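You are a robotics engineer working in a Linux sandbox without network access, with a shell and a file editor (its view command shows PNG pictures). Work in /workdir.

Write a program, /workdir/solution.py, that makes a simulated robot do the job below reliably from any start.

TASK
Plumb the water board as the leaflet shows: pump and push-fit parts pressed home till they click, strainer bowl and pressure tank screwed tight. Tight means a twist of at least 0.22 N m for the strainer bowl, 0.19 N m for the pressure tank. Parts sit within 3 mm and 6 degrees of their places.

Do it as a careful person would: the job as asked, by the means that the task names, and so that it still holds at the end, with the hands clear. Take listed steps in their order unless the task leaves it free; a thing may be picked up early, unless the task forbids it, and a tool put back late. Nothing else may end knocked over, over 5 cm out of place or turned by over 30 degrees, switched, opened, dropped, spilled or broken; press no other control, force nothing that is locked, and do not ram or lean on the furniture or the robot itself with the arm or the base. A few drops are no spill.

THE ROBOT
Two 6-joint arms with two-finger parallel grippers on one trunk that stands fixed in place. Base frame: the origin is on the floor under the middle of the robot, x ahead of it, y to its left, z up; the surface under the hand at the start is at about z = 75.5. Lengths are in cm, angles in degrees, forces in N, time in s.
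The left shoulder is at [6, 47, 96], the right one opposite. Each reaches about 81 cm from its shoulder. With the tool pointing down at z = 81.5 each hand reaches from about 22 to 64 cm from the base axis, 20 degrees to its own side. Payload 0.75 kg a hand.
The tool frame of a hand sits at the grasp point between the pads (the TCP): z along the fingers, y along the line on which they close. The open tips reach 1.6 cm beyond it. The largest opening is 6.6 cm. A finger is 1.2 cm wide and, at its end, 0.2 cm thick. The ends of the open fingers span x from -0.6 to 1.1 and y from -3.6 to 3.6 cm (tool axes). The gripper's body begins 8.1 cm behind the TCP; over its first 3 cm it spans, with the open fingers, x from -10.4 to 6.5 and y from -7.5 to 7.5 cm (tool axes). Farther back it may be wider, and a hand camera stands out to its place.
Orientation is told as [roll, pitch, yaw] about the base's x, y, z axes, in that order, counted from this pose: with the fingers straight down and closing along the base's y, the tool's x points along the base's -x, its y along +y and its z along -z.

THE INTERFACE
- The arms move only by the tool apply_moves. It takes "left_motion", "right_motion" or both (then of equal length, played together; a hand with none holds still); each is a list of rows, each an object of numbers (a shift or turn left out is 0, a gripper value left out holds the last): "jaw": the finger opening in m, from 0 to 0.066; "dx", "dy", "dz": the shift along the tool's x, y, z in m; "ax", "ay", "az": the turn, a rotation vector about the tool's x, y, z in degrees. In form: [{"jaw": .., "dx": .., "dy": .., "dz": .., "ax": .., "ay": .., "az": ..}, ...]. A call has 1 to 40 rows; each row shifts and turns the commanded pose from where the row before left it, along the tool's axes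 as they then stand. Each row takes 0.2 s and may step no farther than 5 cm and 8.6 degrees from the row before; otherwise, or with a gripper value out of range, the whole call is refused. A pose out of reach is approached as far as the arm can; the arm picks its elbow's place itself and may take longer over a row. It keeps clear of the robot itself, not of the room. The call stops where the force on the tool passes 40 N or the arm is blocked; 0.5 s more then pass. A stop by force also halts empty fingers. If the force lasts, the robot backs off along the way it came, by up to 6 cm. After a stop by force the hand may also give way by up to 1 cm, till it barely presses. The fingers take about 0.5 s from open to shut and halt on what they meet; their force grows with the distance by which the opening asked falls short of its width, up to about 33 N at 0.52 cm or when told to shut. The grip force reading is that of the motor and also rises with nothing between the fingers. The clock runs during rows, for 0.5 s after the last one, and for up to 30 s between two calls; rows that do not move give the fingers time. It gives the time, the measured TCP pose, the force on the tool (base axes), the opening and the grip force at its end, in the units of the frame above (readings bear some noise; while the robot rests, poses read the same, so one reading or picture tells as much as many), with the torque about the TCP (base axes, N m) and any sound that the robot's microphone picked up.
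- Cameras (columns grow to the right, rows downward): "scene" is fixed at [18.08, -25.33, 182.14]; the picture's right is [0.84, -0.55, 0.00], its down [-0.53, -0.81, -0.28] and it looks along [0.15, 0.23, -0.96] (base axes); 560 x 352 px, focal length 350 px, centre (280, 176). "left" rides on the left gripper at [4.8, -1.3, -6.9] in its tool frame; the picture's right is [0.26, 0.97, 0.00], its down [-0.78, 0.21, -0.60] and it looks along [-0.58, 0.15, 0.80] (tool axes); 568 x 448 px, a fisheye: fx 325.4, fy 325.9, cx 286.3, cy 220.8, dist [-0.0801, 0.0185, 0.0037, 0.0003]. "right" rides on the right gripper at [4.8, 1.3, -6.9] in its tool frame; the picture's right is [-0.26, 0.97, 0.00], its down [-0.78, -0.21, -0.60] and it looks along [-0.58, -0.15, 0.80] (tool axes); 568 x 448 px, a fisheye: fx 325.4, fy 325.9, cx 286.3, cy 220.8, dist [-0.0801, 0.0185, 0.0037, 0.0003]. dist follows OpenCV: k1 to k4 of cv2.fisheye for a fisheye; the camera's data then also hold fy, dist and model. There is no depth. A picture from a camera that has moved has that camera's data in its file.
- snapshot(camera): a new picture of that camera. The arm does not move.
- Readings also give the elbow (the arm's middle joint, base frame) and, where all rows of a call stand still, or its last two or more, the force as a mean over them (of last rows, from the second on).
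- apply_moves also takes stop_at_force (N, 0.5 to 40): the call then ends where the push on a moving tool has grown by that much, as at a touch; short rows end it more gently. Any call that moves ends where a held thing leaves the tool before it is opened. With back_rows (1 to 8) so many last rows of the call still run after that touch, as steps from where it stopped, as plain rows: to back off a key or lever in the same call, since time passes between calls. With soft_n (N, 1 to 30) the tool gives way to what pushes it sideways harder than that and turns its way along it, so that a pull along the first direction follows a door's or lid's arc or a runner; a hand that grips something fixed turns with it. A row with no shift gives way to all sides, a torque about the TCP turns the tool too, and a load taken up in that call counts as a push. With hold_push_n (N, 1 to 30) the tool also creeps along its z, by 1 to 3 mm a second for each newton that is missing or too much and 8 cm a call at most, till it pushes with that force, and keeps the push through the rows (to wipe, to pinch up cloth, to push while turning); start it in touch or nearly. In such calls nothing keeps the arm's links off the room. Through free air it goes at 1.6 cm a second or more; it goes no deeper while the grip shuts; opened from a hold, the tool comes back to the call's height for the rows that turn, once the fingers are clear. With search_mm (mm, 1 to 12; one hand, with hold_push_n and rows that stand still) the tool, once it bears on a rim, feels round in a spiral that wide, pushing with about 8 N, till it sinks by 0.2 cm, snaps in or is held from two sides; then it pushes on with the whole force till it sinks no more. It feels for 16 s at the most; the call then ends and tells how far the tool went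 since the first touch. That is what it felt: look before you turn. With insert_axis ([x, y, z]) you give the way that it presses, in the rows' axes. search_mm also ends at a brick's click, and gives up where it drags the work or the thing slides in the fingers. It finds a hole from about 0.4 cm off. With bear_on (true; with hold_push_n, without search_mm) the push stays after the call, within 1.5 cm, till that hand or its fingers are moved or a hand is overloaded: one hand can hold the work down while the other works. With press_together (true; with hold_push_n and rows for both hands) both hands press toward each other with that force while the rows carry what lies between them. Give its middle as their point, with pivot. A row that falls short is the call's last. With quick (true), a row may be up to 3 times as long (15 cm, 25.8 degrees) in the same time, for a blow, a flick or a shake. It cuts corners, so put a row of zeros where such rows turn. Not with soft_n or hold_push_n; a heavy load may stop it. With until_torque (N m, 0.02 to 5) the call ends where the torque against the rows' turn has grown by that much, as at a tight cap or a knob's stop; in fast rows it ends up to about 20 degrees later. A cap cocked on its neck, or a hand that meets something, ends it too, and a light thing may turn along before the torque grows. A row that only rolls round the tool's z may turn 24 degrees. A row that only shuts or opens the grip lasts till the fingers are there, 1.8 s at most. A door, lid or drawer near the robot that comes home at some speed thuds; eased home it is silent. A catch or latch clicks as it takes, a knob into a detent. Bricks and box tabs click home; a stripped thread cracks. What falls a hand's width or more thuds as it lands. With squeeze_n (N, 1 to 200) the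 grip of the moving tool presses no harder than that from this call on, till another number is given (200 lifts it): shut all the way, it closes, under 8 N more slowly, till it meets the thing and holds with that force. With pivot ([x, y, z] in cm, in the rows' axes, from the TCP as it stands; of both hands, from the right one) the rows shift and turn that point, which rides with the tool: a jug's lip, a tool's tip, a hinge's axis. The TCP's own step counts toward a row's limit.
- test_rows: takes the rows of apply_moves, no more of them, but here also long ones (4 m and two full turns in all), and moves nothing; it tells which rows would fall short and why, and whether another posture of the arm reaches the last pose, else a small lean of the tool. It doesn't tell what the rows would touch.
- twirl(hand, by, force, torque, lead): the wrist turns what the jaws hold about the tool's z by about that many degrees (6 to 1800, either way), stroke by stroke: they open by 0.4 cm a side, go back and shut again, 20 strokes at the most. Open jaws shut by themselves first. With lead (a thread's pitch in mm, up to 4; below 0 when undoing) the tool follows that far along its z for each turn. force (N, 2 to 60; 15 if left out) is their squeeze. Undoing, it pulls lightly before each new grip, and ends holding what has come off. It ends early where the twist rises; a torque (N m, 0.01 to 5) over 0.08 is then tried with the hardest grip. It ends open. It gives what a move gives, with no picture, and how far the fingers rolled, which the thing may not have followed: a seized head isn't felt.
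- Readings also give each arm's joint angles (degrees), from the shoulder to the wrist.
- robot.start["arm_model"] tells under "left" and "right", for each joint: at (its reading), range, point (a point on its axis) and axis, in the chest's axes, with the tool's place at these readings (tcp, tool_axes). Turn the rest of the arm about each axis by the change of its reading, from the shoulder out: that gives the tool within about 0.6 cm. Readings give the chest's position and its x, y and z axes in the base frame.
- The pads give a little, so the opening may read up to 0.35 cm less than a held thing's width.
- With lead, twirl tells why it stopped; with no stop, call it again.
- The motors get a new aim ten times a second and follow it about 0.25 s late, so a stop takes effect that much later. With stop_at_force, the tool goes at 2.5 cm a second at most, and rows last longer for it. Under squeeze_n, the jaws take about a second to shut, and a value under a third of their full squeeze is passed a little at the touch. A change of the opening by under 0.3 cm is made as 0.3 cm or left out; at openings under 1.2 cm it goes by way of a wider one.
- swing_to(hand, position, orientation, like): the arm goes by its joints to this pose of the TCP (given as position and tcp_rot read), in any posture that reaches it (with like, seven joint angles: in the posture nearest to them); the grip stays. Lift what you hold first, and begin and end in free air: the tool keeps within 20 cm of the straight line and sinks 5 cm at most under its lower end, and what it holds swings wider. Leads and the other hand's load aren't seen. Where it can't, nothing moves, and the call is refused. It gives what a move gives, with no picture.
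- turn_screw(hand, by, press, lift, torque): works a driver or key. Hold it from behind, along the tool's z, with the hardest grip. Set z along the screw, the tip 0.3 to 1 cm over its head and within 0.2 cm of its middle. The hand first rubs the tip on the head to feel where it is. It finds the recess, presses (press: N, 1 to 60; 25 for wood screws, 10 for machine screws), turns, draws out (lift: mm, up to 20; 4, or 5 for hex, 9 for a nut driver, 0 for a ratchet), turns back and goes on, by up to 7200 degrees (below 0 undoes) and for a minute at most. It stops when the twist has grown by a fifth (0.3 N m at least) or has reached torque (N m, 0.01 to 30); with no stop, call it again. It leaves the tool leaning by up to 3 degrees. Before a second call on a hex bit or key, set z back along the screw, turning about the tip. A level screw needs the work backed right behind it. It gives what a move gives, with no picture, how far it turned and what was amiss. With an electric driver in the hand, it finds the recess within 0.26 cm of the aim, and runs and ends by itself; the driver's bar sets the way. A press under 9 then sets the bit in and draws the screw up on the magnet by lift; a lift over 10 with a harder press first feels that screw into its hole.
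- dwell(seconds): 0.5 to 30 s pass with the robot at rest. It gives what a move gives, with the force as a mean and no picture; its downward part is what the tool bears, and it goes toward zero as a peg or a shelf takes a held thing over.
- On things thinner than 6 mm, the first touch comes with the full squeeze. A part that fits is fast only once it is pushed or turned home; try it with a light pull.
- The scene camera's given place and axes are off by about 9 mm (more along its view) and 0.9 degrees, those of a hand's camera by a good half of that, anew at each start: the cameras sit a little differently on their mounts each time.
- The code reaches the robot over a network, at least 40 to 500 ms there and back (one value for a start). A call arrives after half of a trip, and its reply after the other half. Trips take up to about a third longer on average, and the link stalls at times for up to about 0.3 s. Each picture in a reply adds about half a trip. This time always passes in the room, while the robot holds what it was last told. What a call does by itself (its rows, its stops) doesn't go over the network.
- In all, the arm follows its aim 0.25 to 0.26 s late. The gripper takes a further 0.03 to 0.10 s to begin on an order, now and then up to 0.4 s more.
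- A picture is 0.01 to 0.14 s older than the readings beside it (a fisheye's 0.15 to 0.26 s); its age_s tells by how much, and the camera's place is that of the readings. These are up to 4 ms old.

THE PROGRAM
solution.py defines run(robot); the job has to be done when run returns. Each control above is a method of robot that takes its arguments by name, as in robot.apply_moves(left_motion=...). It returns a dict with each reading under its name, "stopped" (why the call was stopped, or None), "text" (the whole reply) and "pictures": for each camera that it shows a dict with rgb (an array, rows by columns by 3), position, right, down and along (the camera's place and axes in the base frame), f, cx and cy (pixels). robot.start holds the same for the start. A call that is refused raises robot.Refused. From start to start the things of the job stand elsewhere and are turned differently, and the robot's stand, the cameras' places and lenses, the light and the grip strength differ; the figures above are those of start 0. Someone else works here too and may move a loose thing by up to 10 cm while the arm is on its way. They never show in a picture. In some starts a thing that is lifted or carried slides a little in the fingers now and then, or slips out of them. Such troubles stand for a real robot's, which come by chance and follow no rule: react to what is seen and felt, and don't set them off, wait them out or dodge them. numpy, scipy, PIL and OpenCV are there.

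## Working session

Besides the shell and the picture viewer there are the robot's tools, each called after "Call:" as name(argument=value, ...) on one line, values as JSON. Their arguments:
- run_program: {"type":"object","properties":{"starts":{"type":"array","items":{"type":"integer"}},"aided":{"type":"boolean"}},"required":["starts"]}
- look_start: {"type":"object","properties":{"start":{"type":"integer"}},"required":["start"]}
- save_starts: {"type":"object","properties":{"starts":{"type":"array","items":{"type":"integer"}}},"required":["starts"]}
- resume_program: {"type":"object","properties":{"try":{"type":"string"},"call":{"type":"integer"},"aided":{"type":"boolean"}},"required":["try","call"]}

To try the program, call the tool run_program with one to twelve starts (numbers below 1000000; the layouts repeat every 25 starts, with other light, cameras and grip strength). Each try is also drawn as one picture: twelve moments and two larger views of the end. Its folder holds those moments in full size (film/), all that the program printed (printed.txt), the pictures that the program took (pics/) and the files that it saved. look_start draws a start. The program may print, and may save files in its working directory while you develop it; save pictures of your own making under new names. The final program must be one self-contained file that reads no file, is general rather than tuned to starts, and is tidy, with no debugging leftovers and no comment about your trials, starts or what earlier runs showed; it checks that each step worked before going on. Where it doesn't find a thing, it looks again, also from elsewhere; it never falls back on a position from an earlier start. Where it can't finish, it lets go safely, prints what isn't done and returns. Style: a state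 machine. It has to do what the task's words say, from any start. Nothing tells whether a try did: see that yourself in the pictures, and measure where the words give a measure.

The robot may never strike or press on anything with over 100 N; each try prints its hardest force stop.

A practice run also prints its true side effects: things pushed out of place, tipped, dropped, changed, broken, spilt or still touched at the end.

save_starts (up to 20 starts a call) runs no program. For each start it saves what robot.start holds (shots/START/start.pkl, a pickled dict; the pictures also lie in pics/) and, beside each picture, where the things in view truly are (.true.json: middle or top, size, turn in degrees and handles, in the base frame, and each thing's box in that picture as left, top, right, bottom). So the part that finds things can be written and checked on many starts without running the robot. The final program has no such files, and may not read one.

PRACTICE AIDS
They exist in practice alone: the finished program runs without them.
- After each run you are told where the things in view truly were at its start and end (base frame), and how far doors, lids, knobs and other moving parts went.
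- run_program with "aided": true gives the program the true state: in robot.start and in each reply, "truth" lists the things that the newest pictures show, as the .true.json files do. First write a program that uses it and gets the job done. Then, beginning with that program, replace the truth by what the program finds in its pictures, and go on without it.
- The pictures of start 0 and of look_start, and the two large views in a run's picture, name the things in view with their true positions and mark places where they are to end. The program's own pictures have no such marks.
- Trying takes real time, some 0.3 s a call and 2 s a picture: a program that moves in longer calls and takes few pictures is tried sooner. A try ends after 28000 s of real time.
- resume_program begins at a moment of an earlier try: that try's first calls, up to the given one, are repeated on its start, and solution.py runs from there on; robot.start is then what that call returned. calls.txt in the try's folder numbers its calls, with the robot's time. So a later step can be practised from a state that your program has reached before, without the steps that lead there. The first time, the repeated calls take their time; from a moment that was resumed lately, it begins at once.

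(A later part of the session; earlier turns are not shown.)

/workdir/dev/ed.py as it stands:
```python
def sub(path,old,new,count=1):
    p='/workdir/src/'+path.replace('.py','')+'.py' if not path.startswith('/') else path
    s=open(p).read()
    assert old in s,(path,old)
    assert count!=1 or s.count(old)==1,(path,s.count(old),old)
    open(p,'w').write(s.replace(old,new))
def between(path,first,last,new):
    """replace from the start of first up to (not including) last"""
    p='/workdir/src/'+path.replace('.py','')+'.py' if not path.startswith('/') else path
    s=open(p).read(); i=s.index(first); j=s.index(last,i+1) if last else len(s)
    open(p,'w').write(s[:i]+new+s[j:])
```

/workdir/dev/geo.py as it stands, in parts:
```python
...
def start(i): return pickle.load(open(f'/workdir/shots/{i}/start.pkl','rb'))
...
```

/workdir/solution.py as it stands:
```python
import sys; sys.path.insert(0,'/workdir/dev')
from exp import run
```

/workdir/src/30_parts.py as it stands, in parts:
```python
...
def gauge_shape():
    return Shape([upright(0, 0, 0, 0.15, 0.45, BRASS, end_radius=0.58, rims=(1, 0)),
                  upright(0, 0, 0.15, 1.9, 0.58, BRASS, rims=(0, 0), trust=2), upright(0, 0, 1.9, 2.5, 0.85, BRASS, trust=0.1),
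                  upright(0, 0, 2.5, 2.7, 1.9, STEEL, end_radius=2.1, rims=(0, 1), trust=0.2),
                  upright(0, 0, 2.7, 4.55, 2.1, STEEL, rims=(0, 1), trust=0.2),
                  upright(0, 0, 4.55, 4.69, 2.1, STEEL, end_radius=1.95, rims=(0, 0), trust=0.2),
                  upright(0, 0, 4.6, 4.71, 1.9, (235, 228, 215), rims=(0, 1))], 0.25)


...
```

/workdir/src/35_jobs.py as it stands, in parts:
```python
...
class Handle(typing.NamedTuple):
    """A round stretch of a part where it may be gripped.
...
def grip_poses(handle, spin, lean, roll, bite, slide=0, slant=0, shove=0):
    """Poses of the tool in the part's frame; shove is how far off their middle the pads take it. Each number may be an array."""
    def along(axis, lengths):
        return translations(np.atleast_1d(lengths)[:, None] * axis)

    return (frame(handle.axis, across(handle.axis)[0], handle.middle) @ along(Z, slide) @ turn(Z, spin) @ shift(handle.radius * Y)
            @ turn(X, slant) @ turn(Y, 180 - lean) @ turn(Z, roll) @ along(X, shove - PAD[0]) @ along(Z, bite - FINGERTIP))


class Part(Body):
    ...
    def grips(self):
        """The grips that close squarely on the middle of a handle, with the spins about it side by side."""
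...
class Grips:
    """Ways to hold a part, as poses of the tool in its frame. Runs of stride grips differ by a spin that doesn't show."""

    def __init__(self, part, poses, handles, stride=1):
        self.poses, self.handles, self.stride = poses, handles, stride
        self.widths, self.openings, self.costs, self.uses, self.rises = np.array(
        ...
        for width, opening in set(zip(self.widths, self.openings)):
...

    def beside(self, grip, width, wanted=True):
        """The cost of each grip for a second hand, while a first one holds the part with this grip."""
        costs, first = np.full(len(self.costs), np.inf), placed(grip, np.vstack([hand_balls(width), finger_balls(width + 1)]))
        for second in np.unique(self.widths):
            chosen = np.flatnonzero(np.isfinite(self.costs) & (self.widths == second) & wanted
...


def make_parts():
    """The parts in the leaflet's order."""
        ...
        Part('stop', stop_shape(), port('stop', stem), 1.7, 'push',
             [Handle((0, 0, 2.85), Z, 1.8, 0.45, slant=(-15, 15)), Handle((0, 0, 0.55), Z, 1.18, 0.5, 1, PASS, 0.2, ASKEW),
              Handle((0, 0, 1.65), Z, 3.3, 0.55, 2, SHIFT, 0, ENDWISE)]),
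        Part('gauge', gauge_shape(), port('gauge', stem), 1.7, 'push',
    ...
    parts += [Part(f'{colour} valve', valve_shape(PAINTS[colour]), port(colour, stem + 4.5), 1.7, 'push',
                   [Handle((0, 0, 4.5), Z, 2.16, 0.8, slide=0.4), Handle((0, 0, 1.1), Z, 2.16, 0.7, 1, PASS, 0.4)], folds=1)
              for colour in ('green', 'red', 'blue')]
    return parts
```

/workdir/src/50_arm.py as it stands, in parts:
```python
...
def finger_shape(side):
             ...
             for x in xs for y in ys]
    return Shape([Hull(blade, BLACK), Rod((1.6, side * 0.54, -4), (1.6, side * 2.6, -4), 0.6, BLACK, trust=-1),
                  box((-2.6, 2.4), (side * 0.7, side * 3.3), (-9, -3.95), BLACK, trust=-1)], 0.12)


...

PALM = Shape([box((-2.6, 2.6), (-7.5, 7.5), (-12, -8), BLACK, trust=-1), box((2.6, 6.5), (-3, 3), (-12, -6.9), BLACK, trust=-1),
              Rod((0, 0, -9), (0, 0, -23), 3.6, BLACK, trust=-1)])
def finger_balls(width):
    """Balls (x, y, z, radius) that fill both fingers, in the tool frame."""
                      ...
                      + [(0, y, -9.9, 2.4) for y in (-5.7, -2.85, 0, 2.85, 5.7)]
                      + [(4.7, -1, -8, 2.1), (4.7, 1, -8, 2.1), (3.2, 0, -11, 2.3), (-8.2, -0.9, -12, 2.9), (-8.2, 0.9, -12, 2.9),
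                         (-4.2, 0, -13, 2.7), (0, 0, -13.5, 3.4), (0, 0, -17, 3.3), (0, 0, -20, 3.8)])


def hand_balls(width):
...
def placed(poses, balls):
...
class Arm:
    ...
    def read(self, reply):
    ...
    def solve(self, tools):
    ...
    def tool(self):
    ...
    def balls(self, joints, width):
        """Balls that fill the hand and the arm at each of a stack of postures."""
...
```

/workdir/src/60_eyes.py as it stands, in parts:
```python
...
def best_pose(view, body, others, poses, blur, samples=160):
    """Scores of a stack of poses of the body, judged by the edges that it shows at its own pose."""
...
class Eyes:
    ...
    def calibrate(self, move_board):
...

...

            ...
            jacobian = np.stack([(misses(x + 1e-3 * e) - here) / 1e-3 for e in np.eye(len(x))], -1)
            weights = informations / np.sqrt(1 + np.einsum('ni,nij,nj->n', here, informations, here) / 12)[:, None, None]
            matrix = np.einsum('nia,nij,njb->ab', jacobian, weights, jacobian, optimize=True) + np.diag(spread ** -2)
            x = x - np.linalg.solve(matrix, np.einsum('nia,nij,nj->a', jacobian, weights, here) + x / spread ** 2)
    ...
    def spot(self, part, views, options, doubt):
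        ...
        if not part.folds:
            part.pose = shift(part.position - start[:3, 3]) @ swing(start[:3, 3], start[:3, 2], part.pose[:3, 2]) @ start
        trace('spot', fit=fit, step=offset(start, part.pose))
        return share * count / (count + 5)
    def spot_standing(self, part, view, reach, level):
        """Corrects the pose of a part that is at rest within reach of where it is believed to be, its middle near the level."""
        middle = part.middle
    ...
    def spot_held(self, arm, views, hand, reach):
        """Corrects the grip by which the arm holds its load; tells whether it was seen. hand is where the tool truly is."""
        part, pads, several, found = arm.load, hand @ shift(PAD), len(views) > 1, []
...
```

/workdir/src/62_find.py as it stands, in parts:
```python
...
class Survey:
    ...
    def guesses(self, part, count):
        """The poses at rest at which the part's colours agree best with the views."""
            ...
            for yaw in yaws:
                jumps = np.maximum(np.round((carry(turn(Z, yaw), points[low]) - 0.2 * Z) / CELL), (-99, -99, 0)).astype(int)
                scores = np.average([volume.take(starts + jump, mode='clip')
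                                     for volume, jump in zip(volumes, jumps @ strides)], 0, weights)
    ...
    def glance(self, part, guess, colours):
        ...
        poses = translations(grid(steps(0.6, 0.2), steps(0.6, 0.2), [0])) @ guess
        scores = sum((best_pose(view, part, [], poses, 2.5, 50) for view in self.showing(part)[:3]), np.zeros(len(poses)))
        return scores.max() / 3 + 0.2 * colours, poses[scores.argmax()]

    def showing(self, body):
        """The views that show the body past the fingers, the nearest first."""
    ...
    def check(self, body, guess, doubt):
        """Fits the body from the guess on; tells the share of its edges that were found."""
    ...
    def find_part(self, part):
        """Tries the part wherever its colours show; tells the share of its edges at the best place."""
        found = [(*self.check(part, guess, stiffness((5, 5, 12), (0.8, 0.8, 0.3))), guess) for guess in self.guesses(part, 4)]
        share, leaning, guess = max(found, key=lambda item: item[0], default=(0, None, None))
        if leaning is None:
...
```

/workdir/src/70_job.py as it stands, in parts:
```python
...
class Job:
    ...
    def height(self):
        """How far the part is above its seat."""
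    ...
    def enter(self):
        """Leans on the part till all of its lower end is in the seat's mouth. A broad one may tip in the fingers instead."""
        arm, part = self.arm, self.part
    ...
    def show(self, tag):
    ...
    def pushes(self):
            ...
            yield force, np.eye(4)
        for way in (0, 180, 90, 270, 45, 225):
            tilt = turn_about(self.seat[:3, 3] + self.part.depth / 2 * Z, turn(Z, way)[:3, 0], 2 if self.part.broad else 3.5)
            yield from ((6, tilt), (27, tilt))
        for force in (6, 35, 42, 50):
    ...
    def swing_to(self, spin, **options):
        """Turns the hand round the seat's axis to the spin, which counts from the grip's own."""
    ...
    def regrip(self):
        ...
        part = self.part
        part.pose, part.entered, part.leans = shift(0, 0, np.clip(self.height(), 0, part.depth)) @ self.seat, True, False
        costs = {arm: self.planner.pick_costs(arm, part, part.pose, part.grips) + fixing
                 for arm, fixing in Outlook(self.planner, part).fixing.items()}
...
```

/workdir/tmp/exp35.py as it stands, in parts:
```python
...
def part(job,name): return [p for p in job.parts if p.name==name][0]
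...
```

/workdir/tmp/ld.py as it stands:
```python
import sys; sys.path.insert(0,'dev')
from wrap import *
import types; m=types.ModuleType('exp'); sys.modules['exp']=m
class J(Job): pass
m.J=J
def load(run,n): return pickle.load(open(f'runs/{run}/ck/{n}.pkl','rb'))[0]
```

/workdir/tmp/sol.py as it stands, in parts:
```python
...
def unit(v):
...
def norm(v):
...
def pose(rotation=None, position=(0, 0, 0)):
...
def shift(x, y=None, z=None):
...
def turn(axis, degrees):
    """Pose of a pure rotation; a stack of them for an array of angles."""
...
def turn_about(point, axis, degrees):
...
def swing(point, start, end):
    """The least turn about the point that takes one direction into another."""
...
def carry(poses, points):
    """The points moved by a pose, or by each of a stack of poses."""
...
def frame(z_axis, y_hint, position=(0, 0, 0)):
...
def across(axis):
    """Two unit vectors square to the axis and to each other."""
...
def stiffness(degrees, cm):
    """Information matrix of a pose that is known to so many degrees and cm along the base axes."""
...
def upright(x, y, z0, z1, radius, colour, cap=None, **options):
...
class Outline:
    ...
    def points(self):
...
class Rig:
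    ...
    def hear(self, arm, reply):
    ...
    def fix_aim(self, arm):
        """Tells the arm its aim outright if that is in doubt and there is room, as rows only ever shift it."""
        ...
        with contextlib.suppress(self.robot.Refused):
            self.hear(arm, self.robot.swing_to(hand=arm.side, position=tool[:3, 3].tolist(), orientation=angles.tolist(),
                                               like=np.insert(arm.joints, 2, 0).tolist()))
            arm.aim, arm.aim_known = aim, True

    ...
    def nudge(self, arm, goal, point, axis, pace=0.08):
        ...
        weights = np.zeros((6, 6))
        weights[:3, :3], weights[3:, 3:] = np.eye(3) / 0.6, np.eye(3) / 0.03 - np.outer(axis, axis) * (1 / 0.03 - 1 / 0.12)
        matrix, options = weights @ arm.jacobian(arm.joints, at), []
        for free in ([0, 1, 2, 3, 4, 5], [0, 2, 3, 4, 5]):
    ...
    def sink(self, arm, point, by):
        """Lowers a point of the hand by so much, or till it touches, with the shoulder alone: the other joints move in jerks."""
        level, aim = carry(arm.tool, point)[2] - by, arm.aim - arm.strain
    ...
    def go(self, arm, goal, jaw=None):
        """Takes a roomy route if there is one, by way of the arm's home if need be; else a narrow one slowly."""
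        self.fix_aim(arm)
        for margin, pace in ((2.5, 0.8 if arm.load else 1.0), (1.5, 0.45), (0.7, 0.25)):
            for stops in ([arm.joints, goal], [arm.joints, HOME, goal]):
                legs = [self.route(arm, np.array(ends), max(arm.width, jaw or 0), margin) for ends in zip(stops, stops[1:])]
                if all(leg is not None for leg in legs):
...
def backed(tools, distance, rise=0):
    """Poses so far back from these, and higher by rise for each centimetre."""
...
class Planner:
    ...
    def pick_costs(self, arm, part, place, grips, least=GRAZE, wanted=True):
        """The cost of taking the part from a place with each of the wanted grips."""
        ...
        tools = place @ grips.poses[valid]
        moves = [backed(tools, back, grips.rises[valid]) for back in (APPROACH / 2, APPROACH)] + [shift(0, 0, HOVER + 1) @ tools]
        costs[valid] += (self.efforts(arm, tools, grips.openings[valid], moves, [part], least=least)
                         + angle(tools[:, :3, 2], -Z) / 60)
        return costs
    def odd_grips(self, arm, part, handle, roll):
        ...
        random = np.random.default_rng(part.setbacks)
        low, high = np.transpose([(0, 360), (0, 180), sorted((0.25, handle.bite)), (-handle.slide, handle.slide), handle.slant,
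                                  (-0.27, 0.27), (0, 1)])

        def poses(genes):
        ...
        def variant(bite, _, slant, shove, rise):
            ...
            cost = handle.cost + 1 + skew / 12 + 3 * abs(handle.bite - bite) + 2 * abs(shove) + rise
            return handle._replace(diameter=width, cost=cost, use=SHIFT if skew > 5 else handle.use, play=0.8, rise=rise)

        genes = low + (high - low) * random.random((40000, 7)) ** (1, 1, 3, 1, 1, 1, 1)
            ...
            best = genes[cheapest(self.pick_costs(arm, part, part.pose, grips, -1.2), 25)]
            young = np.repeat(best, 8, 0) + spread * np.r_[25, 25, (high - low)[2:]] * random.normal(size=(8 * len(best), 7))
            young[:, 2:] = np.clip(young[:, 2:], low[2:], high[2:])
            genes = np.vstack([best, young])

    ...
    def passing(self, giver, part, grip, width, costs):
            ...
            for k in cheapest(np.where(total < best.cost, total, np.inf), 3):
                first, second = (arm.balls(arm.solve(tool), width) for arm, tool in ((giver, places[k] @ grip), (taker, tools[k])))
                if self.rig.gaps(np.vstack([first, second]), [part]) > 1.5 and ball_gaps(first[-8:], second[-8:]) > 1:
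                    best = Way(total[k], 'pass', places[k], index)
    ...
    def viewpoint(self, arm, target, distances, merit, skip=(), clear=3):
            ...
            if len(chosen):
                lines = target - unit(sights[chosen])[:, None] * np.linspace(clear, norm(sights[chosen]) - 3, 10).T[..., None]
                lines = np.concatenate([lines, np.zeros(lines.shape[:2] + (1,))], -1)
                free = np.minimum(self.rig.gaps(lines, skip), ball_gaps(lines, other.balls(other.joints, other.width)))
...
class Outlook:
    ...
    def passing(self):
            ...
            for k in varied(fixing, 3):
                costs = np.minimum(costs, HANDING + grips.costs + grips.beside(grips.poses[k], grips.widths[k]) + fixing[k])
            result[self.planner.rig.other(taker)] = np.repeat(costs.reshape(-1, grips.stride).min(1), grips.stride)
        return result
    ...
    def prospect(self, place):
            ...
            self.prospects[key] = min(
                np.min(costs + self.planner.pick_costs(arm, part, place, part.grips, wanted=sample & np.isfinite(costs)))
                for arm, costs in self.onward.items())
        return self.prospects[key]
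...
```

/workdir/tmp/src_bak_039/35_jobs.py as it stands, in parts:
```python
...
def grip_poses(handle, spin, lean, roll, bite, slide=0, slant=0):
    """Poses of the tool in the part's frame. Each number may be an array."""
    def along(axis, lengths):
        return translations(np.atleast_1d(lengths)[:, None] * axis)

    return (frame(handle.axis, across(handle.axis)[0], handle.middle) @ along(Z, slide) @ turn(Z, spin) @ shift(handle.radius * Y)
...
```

```bash
cd /workdir && cp -r src tmp/src_bak_042b && python3 - <<'E'
import sys; sys.path.insert(0,'dev')
from ed import *
sub('30_parts',"""rims=(0, 0), trust=2), upright(0, 0, 1.9, 2.5, 0.85, BRASS, trust=0.1),""","""rims=(0, 0), trust=2),
                  upright(0, 0, 1.9, 2.5, 0.85, BRASS, trust=0.1),""")
sub('35_jobs','''"""Poses of the tool in the part's frame; shove is how far off their middle the pads take it. Each number may be an array."""''',
'''"""Poses of the tool in the part's frame.

    shove is how far off their middle the pads take it. Each number may be an array.
    """''')
sub('35_jobs',"""    return (frame(handle.axis, across(handle.axis)[0], handle.middle) @ along(Z, slide) @ turn(Z, spin) @ shift(handle.radius * Y)
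            @ turn(X, slant) @ turn(Y, 180 - lean) @ turn(Z, roll) @ along(X, shove - PAD[0]) @ along(Z, bite - FINGERTIP))""",
"""    return (frame(handle.axis, across(handle.axis)[0], handle.middle) @ along(Z, slide) @ turn(Z, spin)
            @ shift(handle.radius * Y) @ turn(X, slant) @ turn(Y, 180 - lean) @ turn(Z, roll)
            @ along(X, shove - PAD[0]) @ along(Z, bite - FINGERTIP))""")
sub('35_jobs',"Ways to hold a part, as poses of the tool in its frame. Runs of stride grips differ by a spin that doesn't show.","Ways to hold a part, as tool poses in its frame. Runs of stride grips differ by a spin that doesn't show.")
sub('35_jobs',"""        costs, first = np.full(len(self.costs), np.inf), placed(grip, np.vstack([hand_balls(width), finger_balls(width + 1)]))
""","""        costs = np.full(len(self.costs), np.inf)
        first = placed(grip, np.vstack([hand_balls(width), finger_balls(width + 1)]))
""")
sub('35_jobs',"slant=(-15, 15)), Handle((0, 0, 0.55)","slant=(-15, 15)),\n              Handle((0, 0, 0.55)")
sub('35_jobs',"1, PASS, 0.4)], folds=1)","1, PASS, 0.4)],\n                   folds=1)")
sub('50_arm',"BLACK, trust=-1), box((2.6, 6.5)","BLACK, trust=-1),\n              box((2.6, 6.5)")
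sub('50_arm',"""(3.2, 0, -11, 2.3), (-8.2, -0.9, -12, 2.9), (-8.2, 0.9, -12, 2.9),
                         (-4.2, 0, -13, 2.7), (0, 0, -13.5, 3.4),""","""(3.2, 0, -11, 2.3),
                         (-8.2, -0.9, -12, 2.9), (-8.2, 0.9, -12, 2.9), (-4.2, 0, -13, 2.7),
                         (0, 0, -13.5, 3.4),""")
sub('55_rig',"""            self.hear(arm, self.robot.swing_to(hand=arm.side, position=tool[:3, 3].tolist(), orientation=angles.tolist(),
                                               like=np.insert(arm.joints, 2, 0).tolist()))
""","""            reply = self.robot.swing_to(hand=arm.side, position=tool[:3, 3].tolist(), orientation=angles.tolist(),
                                        like=np.insert(arm.joints, 2, 0).tolist())
            self.hear(arm, reply)
""")
sub('55_rig',"""        weights[:3, :3], weights[3:, 3:] = np.eye(3) / 0.6, np.eye(3) / 0.03 - np.outer(axis, axis) * (1 / 0.03 - 1 / 0.12)
""","""        weights[:3, :3] = np.eye(3) / 0.6
        weights[3:, 3:] = np.eye(3) / 0.03 - np.outer(axis, axis) * (1 / 0.03 - 1 / 0.12)
""")
sub('55_rig','''"""Lowers a point of the hand by so much, or till it touches, with the shoulder alone: the other joints move in jerks."""''',
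'''"""Lowers a point of the hand by so much, or till it touches.

        Only the shoulder moves: the other joints would do so in jerks.
        """''')
sub('55_rig',"""        self.fix_aim(arm)
        for margin, pace""","""        self.fix_aim(arm)
        width = max(arm.width, jaw or 0)
        for margin, pace""")
sub('55_rig',"np.array(ends), max(arm.width, jaw or 0), margin)","np.array(ends), width, margin)")
sub('60_eyes',"""            weights = informations / np.sqrt(1 + np.einsum('ni,nij,nj->n', here, informations, here) / 12)[:, None, None]
""","""            surprise = np.einsum('ni,nij,nj->n', here, informations, here)
            weights = informations / np.sqrt(1 + surprise / 12)[:, None, None]
""")
sub('60_eyes',"""            part.pose = shift(part.position - start[:3, 3]) @ swing(start[:3, 3], start[:3, 2], part.pose[:3, 2]) @ start
""","""            tilt = swing(start[:3, 3], start[:3, 2], part.pose[:3, 2])
            part.pose = shift(part.position - start[:3, 3]) @ tilt @ start
""")
sub('60_eyes',"Corrects the pose of a part that is at rest within reach of where it is believed to be, its middle near the level.","Corrects the pose of a part at rest within reach of its believed place, with its middle near the level.")
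sub('60_eyes',"Corrects the grip by which the arm holds its load; tells whether it was seen. hand is where the tool truly is.","Corrects the arm's grip on its load; tells whether that was seen. hand is where the tool truly is.")
sub('62_find',"""                jumps = np.maximum(np.round((carry(turn(Z, yaw), points[low]) - 0.2 * Z) / CELL), (-99, -99, 0)).astype(int)
""","""                jumps = np.round((carry(turn(Z, yaw), points[low]) - 0.2 * Z) / CELL).astype(int)
                jumps[:, 2] = np.maximum(jumps[:, 2], 0)
""")
sub('62_find',"""        scores = sum((best_pose(view, part, [], poses, 2.5, 50) for view in self.showing(part)[:3]), np.zeros(len(poses)))
""","""        scores = np.zeros(len(poses))
        for view in self.showing(part)[:3]:
            scores += best_pose(view, part, [], poses, 2.5, 50)
""")
sub('62_find',"""        found = [(*self.check(part, guess, stiffness((5, 5, 12), (0.8, 0.8, 0.3))), guess) for guess in self.guesses(part, 4)]
""","""        doubt = stiffness((5, 5, 12), (0.8, 0.8, 0.3))
        found = [(*self.check(part, guess, doubt), guess) for guess in self.guesses(part, 4)]
""")
sub('65_plan',"""        moves = [backed(tools, back, grips.rises[valid]) for back in (APPROACH / 2, APPROACH)] + [shift(0, 0, HOVER + 1) @ tools]
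""","""        moves = [backed(tools, back, grips.rises[valid]) for back in (APPROACH / 2, APPROACH)]
        moves.append(shift(0, 0, HOVER + 1) @ tools)
""")
sub('65_plan',"""(-handle.slide, handle.slide), handle.slant,
                                  (-0.27, 0.27)""","""(-handle.slide, handle.slide),
                                  handle.slant, (-0.27, 0.27)""")
sub('65_plan',"""            return handle._replace(diameter=width, cost=cost, use=SHIFT if skew > 5 else handle.use, play=0.8, rise=rise)
""","""            use = SHIFT if skew > 5 else handle.use
            return handle._replace(diameter=width, cost=cost, use=use, play=0.8, rise=rise)
""")
sub('65_plan',"""            young = np.repeat(best, 8, 0) + spread * np.r_[25, 25, (high - low)[2:]] * random.normal(size=(8 * len(best), 7))
""","""            young = np.repeat(best, 8, 0)
            young += spread * np.r_[25, 25, (high - low)[2:]] * random.normal(size=young.shape)
""")
sub('65_plan',"""                first, second = (arm.balls(arm.solve(tool), width) for arm, tool in ((giver, places[k] @ grip), (taker, tools[k])))
""","""                first = giver.balls(giver.solve(places[k] @ grip), width)
                second = taker.balls(taker.solve(tools[k]), width)
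""")
sub('65_plan',"""                lines = target - unit(sights[chosen])[:, None] * np.linspace(clear, norm(sights[chosen]) - 3, 10).T[..., None]
""","""                lengths = np.linspace(clear, norm(sights[chosen]) - 3, 10).T
                lines = target - unit(sights[chosen])[:, None] * lengths[..., None]
""")
sub('65_plan',"""                costs = np.minimum(costs, HANDING + grips.costs + grips.beside(grips.poses[k], grips.widths[k]) + fixing[k])
""","""                beside = grips.beside(grips.poses[k], grips.widths[k])
                costs = np.minimum(costs, HANDING + grips.costs + beside + fixing[k])
""")
sub('65_plan',"""                np.min(costs + self.planner.pick_costs(arm, part, place, part.grips, wanted=sample & np.isfinite(costs)))
""","""                np.min(costs + self.planner.pick_costs(arm, part, place, part.grips, wanted=sample & (costs < np.inf)))
""")
sub('70_job',"Leans on the part till all of its lower end is in the seat's mouth. A broad one may tip in the fingers instead.","Leans on the part till all its lower end is in the seat's mouth. A broad one may tip in the fingers.")
sub('70_job',"""        for way in (0, 180, 90, 270, 45, 225):
            tilt = turn_about(self.seat[:3, 3] + self.part.depth / 2 * Z, turn(Z, way)[:3, 0], 2 if self.part.broad else 3.5)
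""","""        centre = self.seat[:3, 3] + self.part.depth / 2 * Z
        for way in (0, 180, 90, 270, 45, 225):
            tilt = turn_about(centre, turn(Z, way)[:3, 0], 2 if self.part.broad else 3.5)
""")
sub('70_job',"""        part.pose, part.entered, part.leans = shift(0, 0, np.clip(self.height(), 0, part.depth)) @ self.seat, True, False
""","""        part.pose = shift(0, 0, np.clip(self.height(), 0, part.depth)) @ self.seat
        part.entered, part.leans = True, False
""")
E
python3 dev/build.py tmp/sol_test.py; python3 -m pyflakes tmp/sol_test.py 2>&1 | head; grep -n "trace\|show(\|truth\|open(" tmp/sol_test.py | head; python3 - <<'E'
import re
s=open('/workdir/tmp/sol_test.py').read()
print([m.start() for m in re.finditer('\n\n\n\n',s)][:5])
import ast
t=ast.parse(s)
E
sed -n 15,30p tmp/sol_test.py
```

```text
unused edges {'eye'}
never used: []
2732 lines; longest 120
python3.13: No module named pyflakes
[]

import cv2
import numpy as np
from scipy.sparse.csgraph import dijkstra
from scipy.spatial import ConvexHull
from scipy.spatial.distance import cdist
from scipy.spatial.transform import Rotation

cv2.setNumThreads(1)


# ---------------------------------------------------------------- poses

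X, Y, Z = np.eye(3)
```

```bash
cd /workdir && python3 dev/build.py && python3 -c "
import importlib.util,time
t=time.time()
s=importlib.util.spec_from_file_location('s','solution.py'); m=importlib.util.module_from_spec(s); s.loader.exec_module(m); print(len(m.make_parts()), time.time()-t)" && timeout 500 python3 tmp/p2.py 'range(3,5)' 2>&1 | tail -8
```

```text
unused edges {'eye'}
never used: []
2732 lines; longest 120
15 0.3056201934814453
3 [ 48. -15.] t15 screen:lF*41 fix3 (3s) | long li:rP100 pass15 | tank:rF120 lay25@[ 45 -60]t90 (3s) > rF30 fix8 | stop:lP90 pass15 | green r:lF50 fix10
4 [48.  1.] t43 short l:rP130 pass15 (11s) | long li:rP*66 pass14 (13s) | stop:lP*88 pass16 (10s)
```

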